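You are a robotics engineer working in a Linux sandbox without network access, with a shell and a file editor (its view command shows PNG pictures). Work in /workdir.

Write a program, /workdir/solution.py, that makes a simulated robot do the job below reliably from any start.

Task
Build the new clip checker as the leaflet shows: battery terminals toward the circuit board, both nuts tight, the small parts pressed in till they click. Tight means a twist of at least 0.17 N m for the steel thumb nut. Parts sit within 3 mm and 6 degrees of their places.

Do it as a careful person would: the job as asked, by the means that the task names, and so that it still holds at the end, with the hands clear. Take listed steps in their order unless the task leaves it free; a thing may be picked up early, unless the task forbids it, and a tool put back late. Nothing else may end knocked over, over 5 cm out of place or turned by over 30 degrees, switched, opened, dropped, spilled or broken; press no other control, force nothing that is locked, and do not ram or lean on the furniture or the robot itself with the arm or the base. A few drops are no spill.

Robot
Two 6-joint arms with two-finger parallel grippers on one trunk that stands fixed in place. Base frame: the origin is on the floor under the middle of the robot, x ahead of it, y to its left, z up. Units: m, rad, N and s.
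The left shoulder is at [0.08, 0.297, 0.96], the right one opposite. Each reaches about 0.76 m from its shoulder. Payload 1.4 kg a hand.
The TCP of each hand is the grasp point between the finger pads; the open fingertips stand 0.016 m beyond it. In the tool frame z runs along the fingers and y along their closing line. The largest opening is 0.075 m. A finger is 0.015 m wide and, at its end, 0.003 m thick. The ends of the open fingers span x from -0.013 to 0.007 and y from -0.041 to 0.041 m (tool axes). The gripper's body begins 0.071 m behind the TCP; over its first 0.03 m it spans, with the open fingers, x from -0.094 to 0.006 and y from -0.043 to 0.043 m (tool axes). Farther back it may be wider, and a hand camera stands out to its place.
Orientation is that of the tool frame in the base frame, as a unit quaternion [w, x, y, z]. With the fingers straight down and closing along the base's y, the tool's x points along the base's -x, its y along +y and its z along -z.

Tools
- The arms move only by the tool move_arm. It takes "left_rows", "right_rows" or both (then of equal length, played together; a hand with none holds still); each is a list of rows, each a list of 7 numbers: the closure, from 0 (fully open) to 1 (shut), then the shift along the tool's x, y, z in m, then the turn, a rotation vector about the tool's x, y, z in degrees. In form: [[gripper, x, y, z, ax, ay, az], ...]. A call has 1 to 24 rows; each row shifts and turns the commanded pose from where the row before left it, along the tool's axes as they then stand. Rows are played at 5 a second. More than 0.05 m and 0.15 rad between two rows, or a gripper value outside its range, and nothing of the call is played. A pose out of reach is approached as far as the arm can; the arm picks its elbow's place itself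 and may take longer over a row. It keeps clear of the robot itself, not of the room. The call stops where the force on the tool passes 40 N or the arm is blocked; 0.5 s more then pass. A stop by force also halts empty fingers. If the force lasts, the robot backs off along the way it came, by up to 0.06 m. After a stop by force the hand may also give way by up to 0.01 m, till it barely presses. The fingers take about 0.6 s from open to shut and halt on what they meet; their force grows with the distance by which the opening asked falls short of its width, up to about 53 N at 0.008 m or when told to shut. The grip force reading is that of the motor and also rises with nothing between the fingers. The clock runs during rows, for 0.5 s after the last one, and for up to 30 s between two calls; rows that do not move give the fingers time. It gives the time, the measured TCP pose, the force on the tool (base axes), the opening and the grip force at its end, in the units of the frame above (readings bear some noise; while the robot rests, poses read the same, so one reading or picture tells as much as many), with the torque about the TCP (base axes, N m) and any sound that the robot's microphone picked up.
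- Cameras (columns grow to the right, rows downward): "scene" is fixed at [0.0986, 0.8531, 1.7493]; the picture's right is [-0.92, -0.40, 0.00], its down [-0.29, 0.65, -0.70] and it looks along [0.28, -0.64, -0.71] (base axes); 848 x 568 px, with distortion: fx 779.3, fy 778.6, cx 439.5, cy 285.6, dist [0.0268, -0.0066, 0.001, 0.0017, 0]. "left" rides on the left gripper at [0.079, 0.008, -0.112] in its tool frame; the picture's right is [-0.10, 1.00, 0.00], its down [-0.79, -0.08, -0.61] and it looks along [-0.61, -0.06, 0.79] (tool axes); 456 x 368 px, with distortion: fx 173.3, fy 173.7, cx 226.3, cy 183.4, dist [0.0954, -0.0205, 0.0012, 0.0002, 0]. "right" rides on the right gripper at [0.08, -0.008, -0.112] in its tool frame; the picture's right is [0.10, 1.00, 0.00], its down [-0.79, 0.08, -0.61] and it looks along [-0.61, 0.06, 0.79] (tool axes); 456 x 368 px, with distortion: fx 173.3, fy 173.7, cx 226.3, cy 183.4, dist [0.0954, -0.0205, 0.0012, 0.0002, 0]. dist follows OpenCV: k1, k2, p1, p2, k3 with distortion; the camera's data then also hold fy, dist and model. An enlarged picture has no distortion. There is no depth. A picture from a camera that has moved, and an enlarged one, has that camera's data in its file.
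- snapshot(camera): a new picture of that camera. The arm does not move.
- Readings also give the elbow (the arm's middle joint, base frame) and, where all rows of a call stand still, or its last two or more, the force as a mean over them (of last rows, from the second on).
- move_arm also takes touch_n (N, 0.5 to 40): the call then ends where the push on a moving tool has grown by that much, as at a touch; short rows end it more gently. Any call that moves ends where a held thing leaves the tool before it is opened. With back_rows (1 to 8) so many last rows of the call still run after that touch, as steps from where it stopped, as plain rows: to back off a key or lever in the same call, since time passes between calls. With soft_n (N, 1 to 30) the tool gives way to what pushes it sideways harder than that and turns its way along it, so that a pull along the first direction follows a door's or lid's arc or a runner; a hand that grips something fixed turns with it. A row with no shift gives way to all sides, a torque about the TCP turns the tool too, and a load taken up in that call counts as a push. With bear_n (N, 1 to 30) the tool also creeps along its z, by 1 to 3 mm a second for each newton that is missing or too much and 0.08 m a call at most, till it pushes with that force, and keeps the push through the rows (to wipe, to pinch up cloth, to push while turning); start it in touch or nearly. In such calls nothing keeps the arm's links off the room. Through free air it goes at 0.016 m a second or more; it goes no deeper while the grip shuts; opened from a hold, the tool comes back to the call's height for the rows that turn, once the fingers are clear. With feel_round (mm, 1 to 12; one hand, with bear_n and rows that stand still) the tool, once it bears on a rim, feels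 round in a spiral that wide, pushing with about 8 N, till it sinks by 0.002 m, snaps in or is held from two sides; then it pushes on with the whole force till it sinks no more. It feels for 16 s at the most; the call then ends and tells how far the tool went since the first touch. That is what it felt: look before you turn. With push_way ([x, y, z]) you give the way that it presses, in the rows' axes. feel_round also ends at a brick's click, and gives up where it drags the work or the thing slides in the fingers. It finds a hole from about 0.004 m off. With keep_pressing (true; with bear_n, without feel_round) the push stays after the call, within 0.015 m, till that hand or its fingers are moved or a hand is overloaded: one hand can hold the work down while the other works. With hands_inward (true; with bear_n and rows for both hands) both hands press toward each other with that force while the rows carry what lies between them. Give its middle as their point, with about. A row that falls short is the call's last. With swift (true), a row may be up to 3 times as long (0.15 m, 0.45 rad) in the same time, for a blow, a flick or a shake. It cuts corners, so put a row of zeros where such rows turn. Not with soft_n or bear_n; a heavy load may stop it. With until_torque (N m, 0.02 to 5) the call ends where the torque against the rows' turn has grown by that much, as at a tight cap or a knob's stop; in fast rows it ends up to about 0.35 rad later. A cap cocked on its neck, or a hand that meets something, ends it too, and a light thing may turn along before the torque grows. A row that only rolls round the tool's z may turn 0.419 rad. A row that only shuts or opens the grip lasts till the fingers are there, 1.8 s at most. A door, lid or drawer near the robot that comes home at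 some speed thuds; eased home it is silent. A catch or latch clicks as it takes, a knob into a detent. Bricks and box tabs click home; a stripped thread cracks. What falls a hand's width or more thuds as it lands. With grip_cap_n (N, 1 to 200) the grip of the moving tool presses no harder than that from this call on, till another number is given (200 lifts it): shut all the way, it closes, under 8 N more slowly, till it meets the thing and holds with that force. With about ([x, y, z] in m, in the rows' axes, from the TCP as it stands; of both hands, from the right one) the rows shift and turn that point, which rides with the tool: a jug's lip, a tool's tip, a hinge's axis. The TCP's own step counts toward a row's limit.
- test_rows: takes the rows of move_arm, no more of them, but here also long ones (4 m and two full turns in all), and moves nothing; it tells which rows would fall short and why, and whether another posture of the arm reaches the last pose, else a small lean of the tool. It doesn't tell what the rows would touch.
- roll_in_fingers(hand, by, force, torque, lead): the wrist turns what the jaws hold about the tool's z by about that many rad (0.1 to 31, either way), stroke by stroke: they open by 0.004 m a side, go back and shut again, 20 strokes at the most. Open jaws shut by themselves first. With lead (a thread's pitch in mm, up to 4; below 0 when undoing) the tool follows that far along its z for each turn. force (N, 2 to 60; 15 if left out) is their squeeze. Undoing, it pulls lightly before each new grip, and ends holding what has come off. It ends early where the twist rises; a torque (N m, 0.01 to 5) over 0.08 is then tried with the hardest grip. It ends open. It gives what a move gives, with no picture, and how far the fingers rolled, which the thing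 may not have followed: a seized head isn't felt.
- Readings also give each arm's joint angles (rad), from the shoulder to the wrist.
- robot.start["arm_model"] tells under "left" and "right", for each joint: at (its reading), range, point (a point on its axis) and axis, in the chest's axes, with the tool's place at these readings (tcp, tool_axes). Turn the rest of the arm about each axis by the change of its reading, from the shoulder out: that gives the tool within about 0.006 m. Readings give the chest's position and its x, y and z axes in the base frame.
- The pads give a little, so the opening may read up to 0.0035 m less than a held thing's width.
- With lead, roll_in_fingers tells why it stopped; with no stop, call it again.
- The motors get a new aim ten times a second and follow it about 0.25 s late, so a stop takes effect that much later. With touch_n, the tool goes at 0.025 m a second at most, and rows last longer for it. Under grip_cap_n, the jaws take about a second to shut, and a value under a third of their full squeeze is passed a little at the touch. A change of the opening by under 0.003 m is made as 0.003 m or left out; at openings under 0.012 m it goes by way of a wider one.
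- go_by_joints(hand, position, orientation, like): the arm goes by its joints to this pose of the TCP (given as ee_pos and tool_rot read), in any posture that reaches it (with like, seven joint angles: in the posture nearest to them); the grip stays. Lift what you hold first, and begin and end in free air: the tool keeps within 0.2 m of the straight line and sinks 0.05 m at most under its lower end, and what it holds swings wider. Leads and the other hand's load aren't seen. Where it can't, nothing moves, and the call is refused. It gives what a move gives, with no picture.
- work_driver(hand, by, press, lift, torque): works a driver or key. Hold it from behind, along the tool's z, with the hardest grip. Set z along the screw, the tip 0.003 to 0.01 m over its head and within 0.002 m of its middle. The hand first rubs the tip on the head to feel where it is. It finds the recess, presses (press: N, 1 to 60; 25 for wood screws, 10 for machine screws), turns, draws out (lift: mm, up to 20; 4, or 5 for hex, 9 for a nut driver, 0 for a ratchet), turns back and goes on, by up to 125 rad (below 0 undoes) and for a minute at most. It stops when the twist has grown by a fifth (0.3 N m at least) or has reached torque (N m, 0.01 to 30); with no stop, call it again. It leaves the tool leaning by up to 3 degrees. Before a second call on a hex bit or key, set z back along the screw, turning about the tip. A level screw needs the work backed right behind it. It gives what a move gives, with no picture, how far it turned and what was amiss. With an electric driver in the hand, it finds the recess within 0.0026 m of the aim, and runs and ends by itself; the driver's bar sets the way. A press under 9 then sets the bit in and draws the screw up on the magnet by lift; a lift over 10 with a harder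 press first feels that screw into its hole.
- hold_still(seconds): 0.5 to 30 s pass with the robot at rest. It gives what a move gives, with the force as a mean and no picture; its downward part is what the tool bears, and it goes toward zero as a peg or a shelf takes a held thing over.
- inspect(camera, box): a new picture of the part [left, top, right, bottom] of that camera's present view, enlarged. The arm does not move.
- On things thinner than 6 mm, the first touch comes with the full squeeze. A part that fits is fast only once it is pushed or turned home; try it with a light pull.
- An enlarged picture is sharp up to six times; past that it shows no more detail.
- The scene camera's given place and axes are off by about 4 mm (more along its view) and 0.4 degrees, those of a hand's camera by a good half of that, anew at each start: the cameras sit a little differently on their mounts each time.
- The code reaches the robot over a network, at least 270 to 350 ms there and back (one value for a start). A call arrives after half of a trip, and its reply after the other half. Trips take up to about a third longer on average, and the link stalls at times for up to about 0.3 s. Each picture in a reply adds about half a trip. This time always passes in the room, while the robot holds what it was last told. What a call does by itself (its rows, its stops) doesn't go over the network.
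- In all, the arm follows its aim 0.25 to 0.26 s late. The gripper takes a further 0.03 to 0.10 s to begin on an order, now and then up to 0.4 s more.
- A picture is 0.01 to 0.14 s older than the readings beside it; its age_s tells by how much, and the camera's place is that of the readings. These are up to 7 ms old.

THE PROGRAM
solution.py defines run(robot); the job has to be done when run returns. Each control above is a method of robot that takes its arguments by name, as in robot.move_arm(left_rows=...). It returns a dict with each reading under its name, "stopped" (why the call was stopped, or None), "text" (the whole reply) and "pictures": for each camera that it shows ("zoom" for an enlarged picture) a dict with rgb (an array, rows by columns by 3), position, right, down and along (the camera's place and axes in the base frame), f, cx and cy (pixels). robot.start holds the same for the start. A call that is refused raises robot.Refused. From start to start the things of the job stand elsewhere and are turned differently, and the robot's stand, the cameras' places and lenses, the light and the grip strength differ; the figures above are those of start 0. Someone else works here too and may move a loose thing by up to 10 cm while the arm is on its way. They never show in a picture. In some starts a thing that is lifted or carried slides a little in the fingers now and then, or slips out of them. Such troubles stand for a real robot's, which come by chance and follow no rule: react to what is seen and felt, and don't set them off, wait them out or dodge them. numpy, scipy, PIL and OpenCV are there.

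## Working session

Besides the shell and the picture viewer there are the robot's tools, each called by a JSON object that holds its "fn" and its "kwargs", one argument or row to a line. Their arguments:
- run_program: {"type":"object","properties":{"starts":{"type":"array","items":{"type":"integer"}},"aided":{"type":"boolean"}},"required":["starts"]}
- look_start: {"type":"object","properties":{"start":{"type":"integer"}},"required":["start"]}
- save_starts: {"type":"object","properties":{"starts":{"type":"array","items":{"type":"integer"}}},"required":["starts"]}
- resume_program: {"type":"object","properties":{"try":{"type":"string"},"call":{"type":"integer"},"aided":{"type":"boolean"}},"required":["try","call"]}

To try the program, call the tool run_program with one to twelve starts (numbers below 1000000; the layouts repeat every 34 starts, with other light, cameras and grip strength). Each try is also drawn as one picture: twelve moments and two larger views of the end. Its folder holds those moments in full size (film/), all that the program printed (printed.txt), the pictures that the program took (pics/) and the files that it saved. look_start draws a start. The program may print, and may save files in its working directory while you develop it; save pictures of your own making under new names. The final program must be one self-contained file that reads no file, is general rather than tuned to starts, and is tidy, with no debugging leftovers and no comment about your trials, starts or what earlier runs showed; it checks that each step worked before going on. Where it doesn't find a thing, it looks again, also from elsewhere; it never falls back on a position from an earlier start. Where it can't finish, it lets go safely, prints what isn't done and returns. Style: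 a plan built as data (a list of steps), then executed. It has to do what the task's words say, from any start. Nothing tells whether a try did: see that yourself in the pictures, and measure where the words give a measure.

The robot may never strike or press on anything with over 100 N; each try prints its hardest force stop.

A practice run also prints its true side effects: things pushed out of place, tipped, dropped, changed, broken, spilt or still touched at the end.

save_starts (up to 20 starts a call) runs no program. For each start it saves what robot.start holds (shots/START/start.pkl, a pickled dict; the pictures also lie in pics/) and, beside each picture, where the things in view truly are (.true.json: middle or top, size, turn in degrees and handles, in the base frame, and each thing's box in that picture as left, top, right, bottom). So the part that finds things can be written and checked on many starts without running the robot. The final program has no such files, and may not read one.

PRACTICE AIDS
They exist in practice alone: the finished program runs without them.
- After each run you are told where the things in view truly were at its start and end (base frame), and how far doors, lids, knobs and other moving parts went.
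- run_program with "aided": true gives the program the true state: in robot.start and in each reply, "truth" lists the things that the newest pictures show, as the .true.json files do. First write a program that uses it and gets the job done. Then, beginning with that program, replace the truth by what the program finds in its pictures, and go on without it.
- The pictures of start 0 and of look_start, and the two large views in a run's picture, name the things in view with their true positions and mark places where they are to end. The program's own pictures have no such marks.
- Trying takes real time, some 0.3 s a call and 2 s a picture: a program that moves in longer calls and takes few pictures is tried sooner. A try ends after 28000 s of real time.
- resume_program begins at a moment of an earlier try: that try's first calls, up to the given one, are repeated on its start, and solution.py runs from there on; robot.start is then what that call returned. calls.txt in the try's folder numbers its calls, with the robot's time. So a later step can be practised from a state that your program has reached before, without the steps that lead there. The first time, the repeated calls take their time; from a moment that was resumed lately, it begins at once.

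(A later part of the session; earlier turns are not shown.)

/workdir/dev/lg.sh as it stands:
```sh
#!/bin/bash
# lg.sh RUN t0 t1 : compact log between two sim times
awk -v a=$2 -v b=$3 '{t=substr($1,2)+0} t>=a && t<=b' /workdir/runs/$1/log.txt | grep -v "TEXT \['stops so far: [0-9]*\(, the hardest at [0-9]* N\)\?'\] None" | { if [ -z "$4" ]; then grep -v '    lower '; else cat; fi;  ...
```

```bash
cd /workdir; W=190 dev/lg.sh 037_start15 700 1500 | cut -c1-190
```

```text
[711s] lowered 2.0931 miss [ 0.25 -0.58 2.09]
[717s] fit29 case [93] share 0.45 len 2169 at [457. -16.7 749.7] tilt 0.3 moved [-0.77 0.87 -0.05 -0.17 0.31 -0.12]
[730s] fit30 case [94] share 0.51 len 2062 at [456.1 -15.1 749.3] tilt 0.5 moved [-1.67 2.41 -0.44 0.45 -0.12 -0.32]
[730s] fit31 measure battery [93, 94] share 0.47 len 372 at [431.5 16.4 764.3] tilt 11.7 off [ 0.03 -0.27 2.07 11.71 0.11 -0.86]
[730s] ROUTE battery left cost 2.9139 [1.27 0.64 1. 0. ] direct True lean 21.709 o62 tip [-1.5 3.13 -0.46]
[740s] fit32 case [95] share 0.49 len 1860 at [459.2 -17.8 749.4] tilt 0.6 moved [ 1.41 -0.26 -0.31 -0.29 -0.56 -0.43]
[751s] at grip: miss [ 0.39 1.89 -1.23 0.14 0.23 0.23] F [ 2.2 -2.8 -0.5]
[754s] shut: opening 48.0 of 46.0 moved [-0.04 -0.56 -0.95 -0.18 0.17 -0.02] grip force 25.9
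[756s] fit33 held battery [96] share 0.67 len 334 at [432. 17.7 792.4] tilt 179.1 moved [ 0.87 1.39 1.21 -0.68 12.41 -0.95] o48
[756s] give True [432.4 16.44 763.03] tilt 4.0 lean 18.423 o62 q [0.7 0.78 1.53 0.51 1.77 0.62]
[760s] fit34 held battery [97] share 0.69 len 334 at [432.3 16. 797.8] tilt 176.2 moved [-0.01 0.03 0.02 -0.16 -0.11 -0.09] o48
[760s] fit35 case [98] share 0.45 len 1361 at [459.2 -16.4 748.4] tilt 0.6 moved [ 1.39 1.14 -1.27 -0.28 -0.54 -0.35]
[764s] fit36 held battery [99] share 0.67 len 227 at [434.3 18.3 768.2] tilt 176.2 moved [-0.12 -0.02 0.2 0.08 -0.12 0.14] o48
[764s] fit37 case [100] share 0.49 len 1153 at [459.9 -16.7 750.3] tilt 1.0 moved [ 0.66 -0.28 1.91 0.11 -0.4 0.33]
[787s] lowered 1.3323 miss [-0.44 -0.19 1.33]
[793s] fit38 case [101] share 0.46 len 1744 at [459.2 -17.2 749.2] tilt 0.6 moved [ 1.43 0.35 -0.48 -0.22 -0.61 -0.32]
[803s] fit39 case [102] share 0.46 len 1854 at [456.2 -18.2 749.3] tilt 0.4 moved [-1.6 -0.59 -0.37 -0.34 0.29 -0.13]
[803s] fit40 measure battery [101, 102] share 0.53 len 333 at [430.7 15.5 761.1] tilt 3.6 off [ 0.95 -1.07 -1.13 3.61 0.38 -0.21]
[803s] ROUTE battery left cost 2.4842 [0.84 0.64 1. 0. ] direct True lean 13.6149 o62 tip [-1.5 3.13 -0.46]
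[815s] fit41 case [103] share 0.48 len 1973 at [458.5 -16.6 748.7] tilt 0.4 moved [ 0.67 0.93 -0.99 -0.15 -0.41 -0.31]
[823s] at grip: miss [-0.44 -0.32 0.74 -0.03 0.01 -0.13] F [-1.6 0.5 0.6]
[826s] shut: opening 53.4 of 46.0 moved [ 0.22 -1.1 -0.38 0.1 0.19 -0.14] grip force 27.4
[829s] TEXT ['stopped in row 7 (left hand): the held thing left the tool; the commanded pose is now the measured one
[835s] TROUBLE the left arm was stopped: stopped in row 7 (left hand): the held thing left the tool; the commanded pose is now the measured one
[847s] fit42 case [104] share 0.53 len 2817 at [456.6 -16.5 749. ] tilt 0.4 moved [-1.26 1.04 -0.75 -0.28 0.22 -0.15]
[851s] fit43 case [105] share 0.57 len 3147 at [456.4 -18.2 749.4] tilt 0.5 moved [-1.46 -0.67 -0.32 -0.46 0.2 -0.15]
[854s] fit44 case [106] share 0.48 len 3171 at [458.3 -17.3 750.1] tilt 0.3 moved [ 0.49 0.3 0.42 -0.26 0. -0.01]
[858s] fit45 case [107] share 0.39 len 2484 at [458.6 -16.8 750.2] tilt 0.4 moved [ 0.77 0.75 0.46 -0.36 0.08 -0.03]
[881s] fit46 case [108] share 0.53 len 2561 at [456.4 -17.5 749.7] tilt 0.1 moved [-1.42 0.02 0.04 -0.11 -0.03 -0.23]
[891s] fit47 case [109] share 0.49 len 2781 at [456.6 -18.2 749.6] tilt 0.1 moved [-1.25 -0.67 -0.12 -0.14 -0.04 -0.19]
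[891s] fit48 stray battery [108, 109] share 0.36 len 338 at [428.9 17. 775.2] tilt 3.5 colour True
[891s] ROUTE battery right cost 2.4929 [0.85 0.64 1. 0. ] direct True lean 10.8786 o62 tip [-1.5 3.13 -0.46]
[912s] fit49 case [110] share 0.59 len 2107 at [457.5 -15.7 749.2] tilt 0.3 moved [-0.29 1.87 -0.46 0.3 -0.08 0.16]
[930s] at grip: miss [-0.78 -0.48 -1.95 -0.1 0.34 -0.1 ] F [-0.6 -0.5 -1.6]
[934s] shut: o of 46.0 moved [-0.21 0.15 1.2 -0. 0.19 0.07] grip force 0.0
[944s] TROUBLE the battery is not held as planned
[950s] fit50 case [111] share 0.59 len 3634 at [458.1 -17.5 749.1] tilt 0.3 moved [ 0.25 0.02 -0.6 0.09 0.29 0.02]
[953s] fit51 case [112] share 0.66 len 2434 at [457. -19. 748.] tilt 0.2 moved [-0.79 -1.4 -1.67 -0.16 0.14 0.14]
[957s] fit52 case [113] share 0.61 len 1703 at [456.4 -18. 747.7] tilt 0.2 moved [-1.43 -0.43 -2.01 -0.05 0.24 0.27]
[961s] fit53 case [114] share 0.47 len 3034 at [458.6 -16. 748.9] tilt 0.2 moved [ 0.82 1.58 -0.81 0.22 0.09 0.24]
[984s] fit54 case [115] share 0.58 len 2850 at [457.1 -16.8 748. ] tilt 0.5 moved [-0.73 0.76 -1.67 0.46 0.26 -0.19]
[992s] fit55 case [116] share 0.57 len 2199 at [457.6 -14.6 750. ] tilt 0.7 moved [-0.25 3.01 0.25 0.67 -0.14 0.11]
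[992s] fit56 stray battery [115, 116] share 0.32 len 359 at [429. 14.4 771.3] tilt 2.9 colour True
[1001s] fit57 case [117] share 0.53 len 2098 at [456.6 -18.1 748.4] tilt 0.6 moved [-1.24 -0.56 -1.32 0.3 0.57 0.14]
[1008s] fit58 case [118] share 0.48 len 858 at [458.3 -19. 751.2] tilt 0.3 moved [ 0.45 -1.45 1.5 -0.01 0.3 -0.3 ]
[1008s] fit59 stray battery [117, 118] share 0.12 len 245 at [506.5 -54.1 757.1] tilt 179.6 colour True
[1026s] fit60 case [119] share 0.71 len 1331 at [455.5 -17.9 749.2] tilt 0.4 moved [-2.32 -0.39 -0.51 0.41 0.1 0.14]
[1033s] fit61 case [120] share 0.59 len 2553 at [456.6 -17.7 749. ] tilt 0.4 moved [-1.26 -0.13 -0.74 0.29 -0.31 -0.08]
[1033s] fit62 stray battery [119, 120] share 0.34 len 125 at [405.4 -71.2 755.2] tilt 81.6 colour True
[1055s] lead battery 0.74 [656.24 68.65 749.14]
[1084s] fit63 battery [126, 127] share 0.24 len 394 at [653.4 80.3 745. ] tilt 174.7 lead battery ways [16.01] rivals {}
[1185s] lead battery 0.64 [189.98 -39.17 750.05]
[1198s] fit64 battery [148, 149] share 0.24 len 386 at [176.4 -29.1 741.3] tilt 159.7 lead battery ways [12.28] rivals {}
[1198s] lead battery 0.42 [656.28 -31.15 748.73]
[1222s] fit65 battery [150, 151] share 0.29 len 369 at [647.1 -38.6 748.4] tilt 86.8 lead battery ways [33.34] rivals {}
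[1357s] lead battery 0.47 [541.51 174.48 752.73]
[1395s] fit66 battery [182, 183, 184, 185] share 0.37 len 266 at [542.7 170. 748. ] tilt 107.0 lead battery ways [46.22] rivals {}
[1395s] lead battery 0.41 [ 659.46 -133.66 748.71]
[1463s] fit67 battery [186, 187, 188, 189] share 0.32 len 421 at [ 657.4 -129.6 740.4] tilt 3.6 lead battery ways [52.39] rivals {}
[1463s] missing ['battery']
```

```bash
cd /workdir; cat dev/fs.py; cat dev/t62.py; python3 dev/fs.py 037_start15 31 40 48 56
```

```text
"""fs.py RUN n1 n2 ... : sheet of fit overlays -> dev/v.png"""
import sys,glob,cv2,numpy as np
def sheet(files,out='/workdir/dev/v.png',h=300,W=1500):
    rows=[[]]
    for f in files:
        im=cv2.imread(f); s=min(h/im.shape[0],500/im.shape[1]); im=cv2.resize(im,None,fx=s,fy=s,interpolation=cv2.INTER_AREA if s<1 else cv2.INTER_CUBIC)
        im=np.pad(im,((0,h-im.shape[0]+2),(0,3),(0,0))); cv2.putText(im,f.split('/')[-1][:-4],(3,14),0,0.5,(0,255,255),1)
        if sum(i.shape[1] for i in rows[-1])+im.shape[1]>W: rows.append([])
        rows[-1].append(im)
    rows=[np.hstack(r) for r in rows]; w=max(r.shape[1] for r in rows)
    cv2.imwrite(out,np.vstack([np.pad(r,((0,0),(0,w-r.shape[1]),(0,0))) for r in rows]))
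if __name__=='__main__':
    run=sorted(glob.glob(f'/workdir/runs/{sys.argv[1]}*'))[0]
    sheet([f for n in sys.argv[2:] for f in sorted(glob.glob(f'{run}/fits/{n}_*.jpg'))])
"""best possible clearance for gripping a part behind the case"""
from sv import *
from scipy.spatial import cKDTree
def load(fn):
    S=pickle.load(open(fn,'rb')); b=Bench([Part(n,T) for n,T in S['parts']]); b.case=S['case']
    if 'lofts' in S: b.assembly=Shape(*S['lofts']); b.seats=S['seats']
    st=pickle.load(open('/workdir/shots/0/start.pkl','rb')); R=type('R',(),dict(start=st)); arms=[Arm(R,n) for n in('left','right')]
    for a in arms: a.faults,a.eye=S['arms'][a.name]
    return b,arms
def built(b,upto):
    F=Builder.__new__(Builder); F.bench=b
    for s in PLAN[:upto]:
        if s.part in [p.name for p in b.parts]: b.build_in(F.choose(s),F.place_of(s))
if __name__=='__main__':
  for fn,name,upto in (('/workdir/runs/033_start12/state/11.pkl','red lens',0),('/workdir/dry/5.pkl','orange lens',13)):
    b,arms=load(fn); built(b,upto); part=[p for p in b.parts if p.name==name][0]; T=part.pose
    print(name,'in case frame',move(inv(b.case),T[:3,3])*1e3,'axis',T[:3,2],'at',T[:3,3])
    rel=b.relief(part); c=rel.cells(T[:3,3]); ij=grid(np.arange(c[0]-170,c[0]+100),np.arange(c[1]-130,c[1]+130)); h=rel.exact[tuple(ij.T)]
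    P=np.c_[rel.CORNER+ij*MM,h][h>MAT+1e-3]; P=np.concatenate([np.c_[P[:,:2],np.maximum(P[:,2]-d,MAT)] for d in np.arange(0,0.05,0.002)]); tree=cKDTree(np.unique(P,axis=0))
    T=T@pose(rot(2,np.arctan2(T[2,1],T[2,0]))); seats,widths,flaws=grips(part.kind); alike=pose(part.kind.symmetry)
    for sw in (0,-15,15,-30,30,-45,45):
        poses=nudge(T,np.r_[0,0,0,0,0,sw*DEG])@alike; tools=(poses[:,None]@seats).reshape(-1,4,4); w=np.tile(widths,len(alike)); fl=np.tile(flaws,len(alike))
        ok=(tools[:,2,2]<-0.55)&(abs(tools[:,2,1])<0.55)
        for arm in arms:
            for lee in (0.05,0.0):
                k=np.nonzero(ok)[0]; k=k[arm.leeway(tools[k])>lee]
                if not len(k): continue
                res=[]
                for ww in np.unique(w[k]):
                    kk=k[w[k]==ww]; pts=np.concatenate(hand_points(round(ww/MM)+6)); X=move(tools[kk],pts); keep=X[...,2].min(1)>MAT-0.001; kk=kk[keep]; X=X[keep]
                    if len(kk): d=tree.query(X.reshape(-1,3),distance_upper_bound=0.012)[0].reshape(len(kk),-1).min(1); j=np.argmax(np.minimum(d,0.012)-fl[kk]*1e-4); res.append((round(d[j]*1e3,1),ww,round(fl[kk[j]],1),'lean',round(np.arccos(-tools[kk[j],2,2])/DEG),'hover lee',arm.leeway(shift(z=HOVER)@tools[kk[j]]).round(2),arm.rough_joints(tools[kk[j]]).round(2)))
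                print(sw,arm.name,lee,[r for r in res ])
```

View /workdir/dev/v.png

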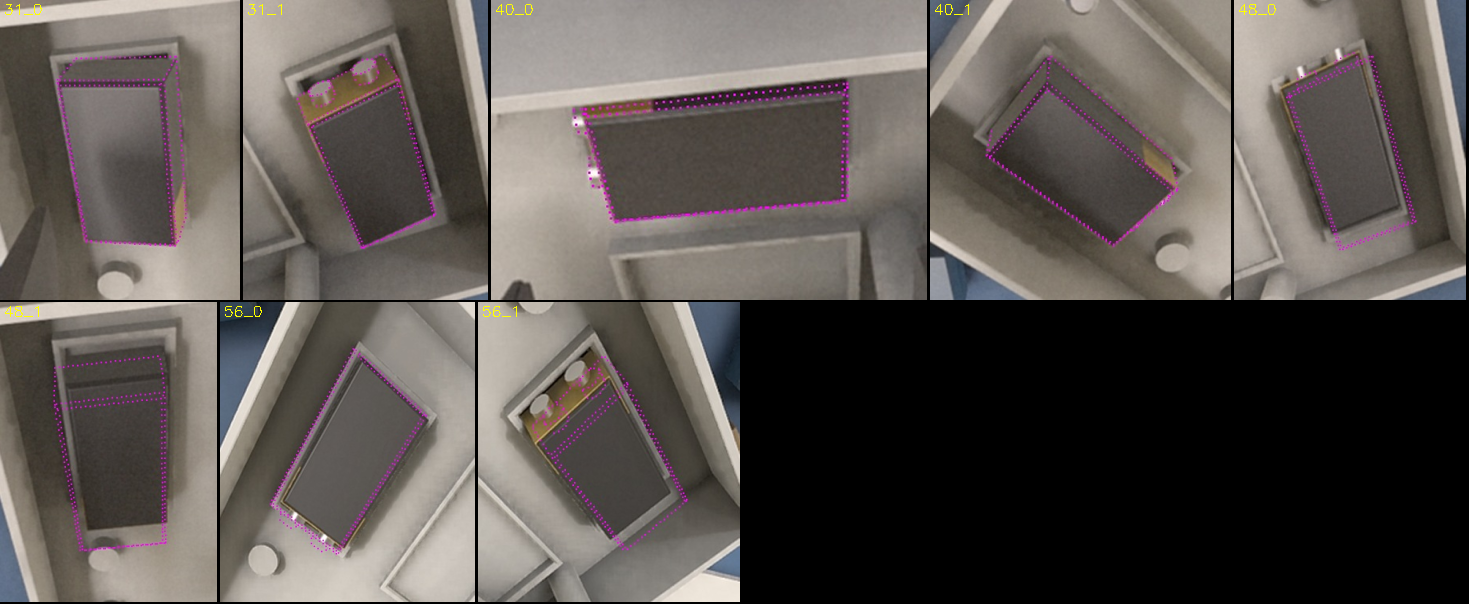

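```bash
cd /workdir/dev; cat sv.py devtools.py x_build.py; cat t71.py | head -40; ls ../runs | tr '\n' ' '; du -sh ../runs; df -h /workdir | tail -1
```

```text
"""survey data helpers"""
import pickle,glob,sys,time,os
os.environ.setdefault('OMP_NUM_THREADS','1'); os.environ.setdefault('OPENBLAS_NUM_THREADS','1')
os.makedirs('/tmp/m',exist_ok=True); os.chdir('/tmp/m'); sys.path.insert(0,'/workdir/dev')
from sol import *
import tr
from cs import sheet
NAMES={'ballast block':'ballast','block battery':'battery','circuit board':'circuit board','checker panel':'panel','plug-in relay':'relay','buzzer':'buzzer','test nest':'nest','rocker unit':'rocker','test key top':'key top','orange lamp lens':'orange lens','green lamp lens':'green lens','red lamp lens':'red lens','steel thumb nut':'nut'}
RUNS={int(r.split('start')[1]):r for r in sorted(glob.glob('/workdir/runs/01[01]_start*')) if os.path.exists(r+'/survey.pkl')}
def seen(run,n,white=None):
    d=pickle.load(open(f'{run}/seen/{n}.pkl','rb')); p=Picture(d['rgb'],d['f'],d['centre'],d['camera'],white[d['arm']] if white else d['white']); p.number=n; p.arm=d['arm']; p.tool=d['tool']; p.opening=d['opening']
    p.hand=(fingers(d['opening']),d['tool'])
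    return p
def truth(st,case):
    M=case@inv(pose(rot(2,-np.pi/2),[*tr.case_xy(tr.things(st)),MAT]))
    return [(NAMES[t['name']],move(M,np.array(t['centre'],float)),t) for t in tr.parts(st)]
def survey(st):
    S=pickle.load(open(RUNS[st]+'/survey.pkl','rb'))
    return S,[seen(RUNS[st],n,S['white']) for n in range(S['first'],S['last']+1)],truth(st,S['case'])
"""hooks for lines tagged # dev"""
import os,pickle,time,numpy as np,cv2
np.set_printoptions(precision=2,suppress=True,linewidth=250)
STATE=dict(clock=0,calls=0,pics=0,fits=0,t0=time.time(),last=None)
def trace(*a):
    with open('log.txt','a') as f: print(f"[{STATE['clock']:.0f}s c{STATE['calls']}]",*[round(float(x),4) if isinstance(x,(float,np.floating)) else x for x in a],file=f)
def trace_call(arm,reply):
    STATE['clock']=reply['clock']; STATE['last']=reply
    extra=[l for l in reply['text'].split('\n') if not l.startswith(('clock','left','right','chest'))]
    if extra or reply['stopped']: trace('  TEXT',extra,reply['stopped'])
def trace_picture(arm,p):
    STATE['pics']+=1; p.number=STATE['pics']; p.arm=arm.name
    os.makedirs('seen',exist_ok=True)
    pickle.dump(dict(rgb=p.rgb,f=p.f,centre=p.centre,camera=p.camera,tool=arm.pose,opening=arm.opening,arm=arm.name,white=arm.white,joints=arm.joints,ordered=arm.ordered),open(f'seen/{p.number}.pkl','wb'))
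def overlay(p,items,s=1.5,pad=45):
    im=cv2.resize((255*(p.rgb/255.)**0.7).astype(np.uint8),None,fx=s,fy=s,interpolation=cv2.INTER_CUBIC); allpx=[]
    for k,(sh,T) in enumerate(items):
        px=p.outline(sh,T,4.0)[1]; allpx.append(px)
        for x,y in ((px+0.5)*s-0.5).round().astype(int): im[y:y+2,x:x+2]=[(255,0,255),(255,255,0),(0,255,0)][k%3]
    px=np.concatenate(allpx)*s
    if pad and len(px):
        lo=np.maximum(px.min(0)-pad*s,0).astype(int); hi=(px.max(0)+pad*s).astype(int); im=im[lo[1]:hi[1],lo[0]:hi[0]]
    return im
def trace_fit(tag,shape,fit,pictures,*more):
    STATE['fits']+=1; os.makedirs('fits',exist_ok=True); T=fit.pose
    trace(f"fit{STATE['fits']}",tag,'pics',[p.number for p in pictures],f'share {fit.share:.2f} len {fit.length:.0f} at',(T[:3,3]*1e3).round(1),f'tilt {np.degrees(np.arccos(np.clip(T[2,2],-1,1))):.1f}',*more)
    for k,p in enumerate(pictures): cv2.imwrite(f"fits/{STATE['fits']}_{k}.jpg",overlay(p,[(shape,T)])[...,::-1],[1,93])
MATCHES=[]
def trace_match(name,fit,miss,pictures): pass
def start_no(): return int(os.getcwd().split('start')[-1].split('_')[0])
class Counted:
    def __init__(s,r):
        s.r=r; s.start=r.start; s.Refused=r.Refused; fn=f'/workdir/cache/pics{start_no()}.pkl'
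        if {'left','right'}<=set(r.start.get('pictures',{})): pickle.dump(r.start['pictures'],open(fn,'wb'))
        else: s.start=dict(r.start,pictures=pickle.load(open(fn,'rb')) if os.path.exists(fn) else pickle.load(open(f'/workdir/shots/{start_no()}/start.pkl','rb'))['pictures'])
    def __getattr__(s,n):
        f=getattr(s.r,n)
        def g(**k): STATE['calls']+=1; return f(**k)
        return g
def save_state(F,fn):
    pickle.dump(dict(case=F.bench.case,white={a.name:a.white for a in F.arms},arms={a.name:(a.faults,a.eye) for a in F.arms},parts=[(p.name,p.pose) for p in F.bench.parts],lofts=F.bench.assembly.lofts,seats=F.bench.seats,
        live={a.name:(a.ordered,a.in_step,a.closure,a.squeeze) for a in F.arms},active=F.active and F.active.name,calls=STATE['calls'],step=STATE.get('step')),open(fn,'wb'))
def load_state(F,fn,live=False):
    S=pickle.load(open(fn,'rb')); b=F.bench; b.case=S['case']; P=type(b.parts[0])
    b.parts=[P(n,T) for n,T in S['parts']]
    if 'lofts' in S: b.assembly=type(b.assembly)(*S['lofts']); b.seats=S['seats']
    for a in F.arms:
        a.faults,a.eye=S['arms'][a.name]; a.white=S['white'][a.name]
        if live:
            a.ordered,a.in_step,a.closure,a.squeeze=S['live'][a.name]
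            if S['active']==a.name: F.active=a
        else: a.jump(F.waiting_joints(a)); a.open_to(0.075)
    return S
def checkpoint(F,k): STATE['step']=k; os.makedirs('state',exist_ok=True); save_state(F,f'state/{k}.pkl')
def resume(F,where):
    run,k=where; S=load_state(F,f'/workdir/runs/{run}/state/{k}.pkl',True); STATE['calls']=S['calls']; return k
def run(robot):
    import traceback
    robot=Counted(robot)
    F=Builder(robot,Bench([Part(s.part) for s in PLAN])); cache=f'/workdir/cache/{start_no()}.pkl'
    try:
        first=0
        if RESUME: first=resume(F,RESUME)
        elif os.path.exists(cache) and CACHE: load_state(F,cache); F.active=F.arms[0]
        else:
            F.get_bearings(); F.survey(); save_state(F,cache)
        for k,step in enumerate(PLAN):
            if k<first or k not in STEPS: continue
            trace('STEP',k,step.part,'cpu',time.process_time(),'real',time.time()-STATE['t0']); checkpoint(F,k)
            F.carry_out(step); checkpoint(F,k+1)
        trace('DONE cpu',time.process_time(),'real',time.time()-STATE['t0'])
    except Exception: trace(traceback.format_exc()); print('failed')
    F.withdraw()
RESUME=None; STEPS=range(14); CACHE=False
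from t62 import *
items=pickle.load(open('/tmp/standing.pkl','rb'))
for k,it in enumerate(items):
    run='/workdir/runs/'+it[0]; P=[seen(run,int(n)) for n in it[2].split(',')]
    st=sorted(glob.glob(run+'/state/*.pkl'))[0]; S=pickle.load(open(st,'rb')); b=Bench([]); b.case=S['case']; F=Builder.__new__(Builder); F.bench=b
    for p in P: p.hide_behind([p.hand])
    kind=KINDS['green lens']; out=[]
    for Q in (P[:2],P):
        fs=F.close_fits(kind,np.array(it[6].split(),float)*MM,Q); up,down=sorted(fs,key=lambda f:-f.pose[2,2])
        out.append(f'{len(Q)}: up {up.share:.2f} down {down.share:.2f} diff {down.share-up.share:+.2f}')
    pts=move(up.pose,LENS.points); pts=pts[pts[:,2]>up.pose[2,3]+3*MM]; c=pts.mean(0); pts=c+(pts-c)*0.9
    print(k,'DOWN' if k in(0,8,17,21) else 'up  ',*out,[int((p.colour(pts,99.7)-p.colour(pts,70)).max()) for p in P])
002_start1 003_start1 004_start1 005_start1 005_start3 006_start1 006_start13 006_start4 006_start8 007_start1 007_start13 007_start4 007_start8 008_start1 008_start4 008_start9 009_start1 009_start7 009_start9 010_start13 010_start6 011_start0 011_start1 011_start10 011_start11 011_start12 011_start15 011_start4 011_start5 011_start8 012_start0 013_start0 014_start0 015_start0 016_start16 016_start17 016_start19 016_start4 016_start6 016_start8 017_start16 018_start16 019_start16 019_start8 020_start17 020_start8 021_start17 021_start8 022_start8 023_start8 024_start8 025_start17 025_start8 026_start1 026_start17 026_start19 026_start8 027_start8 028_start0 028_start1 028_start10 028_start11 028_start13 028_start16 028_start17 028_start4 028_start8 029_start17 029_start4 030_start17 031_start12 031_start2 031_start3 031_start5 031_start7 031_start9 032_start12 032_start13 032_start17 032_start19 032_start6 032_start8 033_start10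 033_start12 033_start13 033_start16 033_start17 033_start4 034_start3 034_start5 034_start9 035_start12 035_start2 035_start3 035_start5 035_start7 035_start9 036_start0 036_start1 036_start11 036_start6 036_start7 036_start8 037_start14 037_start15 037_start17 037_start18 037_start19 037_start4 11G	../runs
/dev/vda        252G   13G   69G  15% /
```

```bash
cd /workdir/dev; cat src/i_* src/f_*
```

```text
# ---------------------------------------------------------------- Picking up and putting down

def raised(tool, by=HOVER):
    return shift(*way_out(tool) * by) @ tool


class Handler(Finder):
    """Takes parts and puts them down, each time by what the hand's own camera shows just before."""

    def spot_part(self, arm, part, expected):
        """Where this arm sees a part that should lie about at the expected pose, or None.

        One picture tells a small part's distance poorly, so its height is taken mostly as expected.
        """
        shape = part.kind.shape
        picture = self.picture(arm, expected[:3, 3], shape.radius + 12 * MM, self.bench.things(part))
        spread = deviation((5, 5, 3), (1.5, 1.5, 3))
        guesses = [nudge(expected, np.r_[0, 0, z * MM, 0, 0, yaw * DEG]) for z, yaw in grid([-4, 0, 4], [-3, 0, 3])]
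        fit = locate(shape, guesses, [picture], 14 * MM, spread, 4)
        prior = pose(expected[:3, :3], fit.pose[:3, 3])
        fit = polish(shape, fit, [picture], spread, deviation(0.6, 0.03 / shape.radius), 5, prior)
        trace_fit('sight ' + part.name, shape, fit, [picture], 'moved', offset(expected, fit.pose) / deviation(1, 1))  # dev
        if fit.share < 0.4 or norm((fit.pose - expected)[:3, 3]) > 25 * MM:
            return None
        trust = np.sqrt(part.kind.plainness)
        height = expected[2, 3] + trust * (fit.pose - expected)[2, 3]
        return pose(fit.pose[:3, :3], picture.on_level(picture.project(fit.pose[:3, 3]), height))

    def sight_part(self, arm, part, expected):
        seen = self.spot_part(arm, part, expected)
        if seen is None:
            part.lose()
            raise Trouble(f'the {part.name} is not where it was')
        return seen

    def sight_held(self, part, grip):
        """Finds how the part truly sits in the fingers."""
        arm, shape, plainness = grip.arm, part.kind.shape, part.kind.plainness
        if not -5 * MM < arm.opening - grip.width < 2.7 * MM:
            raise Trouble(f'the {part.name} is not held as planned')
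        expected = arm.pose @ inv(grip.seat)
        picture = self.picture(arm, expected[:3, 3], shape.radius + 8 * MM, self.bench.things(part))
        across = arm.pose[:3, 1]
        aside = unit(np.cross(across, (expected - picture.camera)[:3, 3]))
        spread = deviation((2, 0.5, 2 * plainness), np.array([1.5, 6, 1.5]) * plainness)
        options = dict(spread=spread, axes=np.c_[aside, across, np.cross(aside, across)], prior=expected)
        guesses = nudge(expected, np.outer([0, -4, 4, -9, 9], np.r_[0, 0, 0, across * DEG]))
        fit = best_of([refine(shape, expected, [picture], **options),
                       locate(shape, guesses, [picture], 5 * MM, keep=3, **options)])
        jolt = deviation((0.6, 0.2, 0.6), np.array([0.01, 0.03, 0.01]) / shape.radius)
        fit = polish(shape, fit, [picture], jolt=jolt, tries=6, **options)
        trace_fit('held ' + part.name, shape, fit, [picture], 'moved', np.kron(np.eye(2), arm.pose[:3, :3].T) @ offset(expected, fit.pose) / deviation(1, 1), 'opening', arm.opening)  # dev
        if fit.share < 0.24:
            raise Trouble(f'the {part.name} does not show between the fingers')
        grip.seat, part.pose = inv(fit.pose) @ arm.pose, fit.pose

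    def spot_case(self, arm, point, radius, case, held=None):
        """The fit of the case as this arm sees it round a point, past the part that it holds; or None."""
        picture = self.picture(arm, point, radius, self.bench.things()[1:])
        if held is not None:
            picture = picture.without(held.kind.shape, held.pose)
        return self.fit_case(picture, self.bench.assembly, case)

    def sight_case(self, arm, point, radius, case, held=None):
        """The case's pose as this arm sees it; the expected one if it does not show."""
        fit = self.spot_case(arm, point, radius, case, held)
        return case if fit is None else fit.pose

    def approach(self, part, arm, tool, opening, height):
        """Goes to above a pose of the tool at a part. Gives that pose, set right by sight.

        The case stands in for a part that is in it or hidden behind it.
        """
        bench, point = self.bench, part.pose[:3, 3]
        self.travel(arm, arm.joints_for(raised(tool, height)))
        arm.open_to(opening)
        hidden = bench.relief(part).hides(point, (arm.pose @ arm.eye)[:3, 3]).any()
        if bench.over_case(point, 0.07 * hidden):
            seen = self.sight_case(arm, point, part.kind.shape.radius + 0.04, bench.case) @ inv(bench.case) @ tool
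        else:
            seen = self.sight_part(arm, part, part.pose) @ inv(part.pose) @ tool
        if norm(offset(tool, seen)[:3]) > 9 * MM:
            part.lose()
            raise Trouble(f'the {part.name} has moved')
        return seen

    def shove(self, part, arm, tools):
        """Pushes a part along with the fingertips, through some poses of the tool, and forgets where it is."""
        part.failed.append((arm, tools[0]))
        seen = self.approach(part, arm, tools[0], part.kind.fingertip_gap, HOVER)
        part.pose = tools[-1] @ inv(tools[1]) @ part.pose
        part.lose()
        for tool in [raised(seen, 16 * MM), *seen @ inv(tools[0]) @ tools]:
            arm.glide(tool, 3 * MM)
            arm.settle(tool, 1.5 * MM, tries=3)
            trace('    shove', offset(tool, arm.pose) / deviation(1, 1), 'F', arm.force)  # dev
            if norm(arm.miss(tool, FINGERTIP * UP)) > 6 * MM:
                break
        self.back_off(arm)

    def pick(self, part, grip):
        arm = grip.arm
        tool = grip.origin = self.approach(part, arm, grip.origin, grip.opening, HOVER)
        arm.glide(raised(tool, 16 * MM))
        arm.settle(raised(tool, 16 * MM), 1.5 * MM)
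        arm.glide(raised(tool, 2.5 * MM), 4 * MM)
        arm.settle(tool, 0.9 * MM, tries=5)
        trace('  at grip: miss', offset(tool, arm.pose) / deviation(1, 1), 'F', arm.force)  # dev
        if arm.miss(tool, FINGERTIP * UP)[2] > 3.5 * MM:
            raise Trouble(f'the fingers do not get round the {part.name}')
        arm.shut(part.kind.squeeze)
        trace('  shut: opening', arm.opening * 1e3, 'of', grip.width * 1e3, 'moved', offset(tool, arm.pose) / deviation(1, 1), 'grip force', STATE['last'][arm.name + '_finger_force'])  # dev
        arm.glide(raised(arm.pose))
        self.sight_held(part, grip)

    def hover(self, part, grip, T):
        """Carries the part to above the pose T."""
        self.travel(grip.arm, grip.arm.joints_for(shift(z=HOVER) @ T @ grip.seat), (part, inv(grip.seat)))
        self.sight_held(part, grip)

    def let_go(self, part, grip, opening):
        arm = grip.arm
        arm.bear(0, arm.pose, np.zeros(3))
        part.pose = arm.pose @ inv(grip.seat)
        arm.open_to(opening)
        arm.glide(raised(arm.pose))

    def put_aside(self, part, grip, T, opening):
        """Puts the held part down on the mat, to take it anew."""
        arm, kind = grip.arm, part.kind
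        self.hover(part, grip, T)
        tool = T @ grip.seat
        arm.glide(shift(z=7 * MM) @ tool)
        if arm.lower(tool, 8 * MM, inv(grip.seat)[:3, 3]) > 9 * MM:
            part.failed.append((arm, tool))
            for other in self.bench.neighbours(part, T[:3, 3]):
                other.lose()
            raise Trouble(f'something lies where the {part.name} was to be put down')
        self.let_go(part, grip, opening)
        flat = kind.levelled(part.pose, 60)
        part.pose = kind.resting(flat[:3, :3], flat[:3, 3], MAT)
        seen = self.sight_part(arm, part, part.pose)
        part.pose = kind.resting(kind.levelled(seen, 60)[:3, :3], (seen + part.pose)[:3, 3] / 2, MAT)

    def give_up_grip(self, part, grip):
        """After trouble: brings back what the hand still holds, frees the hand, and forgets where the part is."""
        arm = grip.arm
        part.failed.append((arm, grip.origin))
        with suppress(Trouble):
            arm.play([arm.ordered] * 6)
        with suppress(Trouble):
            if arm.closure == 1 and arm.holding:
                self.travel(arm, arm.joints_for(shift(z=HOVER) @ grip.origin), (part, inv(grip.seat)))
                arm.glide(shift(z=15 * MM) @ grip.origin)
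                arm.lower(grip.origin, 2 * MM, FINGERTIP * UP)
                self.let_go(part, grip, max(grip.opening, arm.opening + 10 * MM))
        if arm.closure == 1:
            part.pose = arm.pose @ inv(grip.seat)
        part.lose()
        self.back_off(arm)

    def back_off(self, arm):
        """Lets go and lifts the hand clear."""
        with suppress(Trouble):
            if arm.holding:
                arm.open_to(arm.opening + 10 * MM)
            if arm.pose[2, 3] < MAT + 0.09:
                arm.glide(raised(arm.pose, 25 * MM))
            arm.open_to(max(arm.opening, 30 * MM))
# ---------------------------------------------------------------- Moving about and taking pictures

def leaning(heading, pitch, sideways=0.0):
    """The tool's axes with its back toward heading and its fingers leaning that way by pitch (degrees)."""
    return rot(2, heading * DEG) @ rot(1, -pitch * DEG) @ rot(0, sideways * DEG) @ DOWN


VIEW_GRID = grid(np.arange(0, 360, 15), np.arange(-40, 46, 12), [-24, -12, 0, 12, 24])
VIEW_AXES = leaning(*VIEW_GRID.T)


class Mover:
    """Moves one arm at a time over the bench, while the other one waits at the side."""

    def __init__(self, robot, bench):
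        self.robot, self.bench = robot, bench
        self.arms = [Arm(robot, name) for name in ('left', 'right')]
        self.active = None

    @staticmethod
    def waiting_joints(arm):
        return inverse(arm.side, pose(leaning(50 * arm.side, 0), (0.22, 0.55 * arm.side, 1.0)))

    def activate(self, arm):
        """Makes this arm, or none, the only one over the bench."""
        if self.active not in (None, arm):
            self.travel(self.active, self.waiting_joints(self.active))
        self.active = arm

    def travel(self, arm, goal, load=None, margin=12 * MM):
        """Goes to the joint angles goal, over whatever is in the way. load is a part and its pose in the tool."""
        self.activate(arm)
        relief = self.bench.relief(load and load[0])
        if not arm.in_step:
            arm.sweep(np.r_[[arm.joints], arm.lifted(arm.pose[None], 0.03)])
            arm.jump(arm.joints)

        def room(tools):
            gaps = [*relief.room(arm, tools, max(arm.opening, 0), relief.safe)]
            if load:
                gaps.append(relief.gap(relief.safe, tools @ load[1], load[0].kind.shape.bulk))
            return np.min(gaps, 0)

        along = np.linspace(0, 1, int(abs(goal - arm.joints) @ (0.5, 0.4, 0.4, 0.25, 0.2, 0.12) / (7 * MM)) + 3)
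        line = arm.joints + along[:, None] * (goal - arm.joints)
        tools = arm.true_pose(line)
        lack, way = margin - room(tools), line
        for extra in np.arange(0, 0.1, 0.015) if lack.max() > 0 else ():
            first = max(lack[0], 0) + np.arange(0, 0.25, 0.005)
            last = np.maximum(((lack[1:] - first[:, None] * (1 - along[1:])) / along[1:]).max(1), 0)
            k = np.argmin(first + last)
            way = arm.lifted(tools, first[k] + (last[k] - first[k]) * along + extra)
            if room(arm.true_pose(way)).min() > 0.6 * margin:
                break
        else:
            if lack.max() > 0:
                raise Trouble(f'no free way for the {arm.name} arm')
        for stretch in (np.array([line[0], way[0]]), way, np.array([way[-1], goal])):
            if np.ptp(stretch, axis=0).max() > 0.003:
                arm.sweep(stretch)
        if arm.astray:
            arm.in_step = False
            arm.jump(goal)

    def viewpoints(self, arm, relief, point, distance, toward, aims):
        """Joint angles that show a point from a direction near toward, and their costs; the best come first."""
        rays = np.c_[-np.sin(np.array(aims) * DEG), np.zeros(len(aims)), np.cos(np.array(aims) * DEG)]
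        axes = np.repeat(VIEW_AXES, len(aims), 0)
        back = -np.einsum('nij,nj->ni', axes, np.tile(rays, (len(VIEW_AXES), 1)))
        tools = pose(axes, point + distance * back - axes @ arm.eye[:3, 3])
        q = arm.rough_joints(tools)
        cost = (np.arccos(np.clip(back @ toward, -1, 1)) / (12 * DEG)) ** 2 + 0.5 * abs(q - arm.joints).sum(1)
        cost += 2 * (1 + axes[:, 2, 2]) + 4 * np.maximum(0.8 - q[:, 2], 0)
        order = np.nonzero(arm.leeway(tools) > 0.06)[0]
        order = order[np.argsort(cost[order])][:400]
        order = order[np.min(relief.room(arm, tools[order], WIDEST, relief.safe), 0) > 13 * MM]
        sight = point + np.arange(0.015, distance, 0.004)[:, None] * back[order, None]
        for layer, fine in ((relief.wide, 10), (relief.exact, 30)):
            cost[order] += fine * (sight[..., 2] < relief.height(layer, sight)).any(1)
        order = order[np.argsort(cost[order])]
        return arm.joints_for(tools[order]), cost[order]

    def view(self, point, radius, distance, toward=UP, part=None):
        """Takes a picture of a point, or of the part there, from the best place that an arm can reach."""
        relief, options = self.bench.relief(part, point), []
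        for arm, farther in itertools.product(self.arms, (0, 0.04, 0.1)):
            q, cost = self.viewpoints(arm, relief, point, distance + farther, toward, (6, 13, 20))
            if len(q):
                options.append((cost[0] + 50 * farther + (arm is not self.active) - 8 * point[1] * arm.side, arm, q[0]))
        if not options:
            raise Trouble('no arm can look there')
        _, arm, q = min(options, key=lambda option: option[0])
        self.travel(arm, q)
        arm.open_to(WIDEST)
        return self.picture(arm, point, radius, self.bench.things(part))

    @staticmethod
    def picture(arm, point, radius, screens):
        """A picture that knows what the fingers and the screens, each a shape and its pose, hide in it."""
        picture = arm.picture(point, radius)
        near = [(shape, T) for shape, T in screens if norm(T[:3, 3] - point) < 0.06 + shape.radius + radius]
        picture.hide_behind(near + [(fingers(arm.opening), arm.pose)])
        return picture
```

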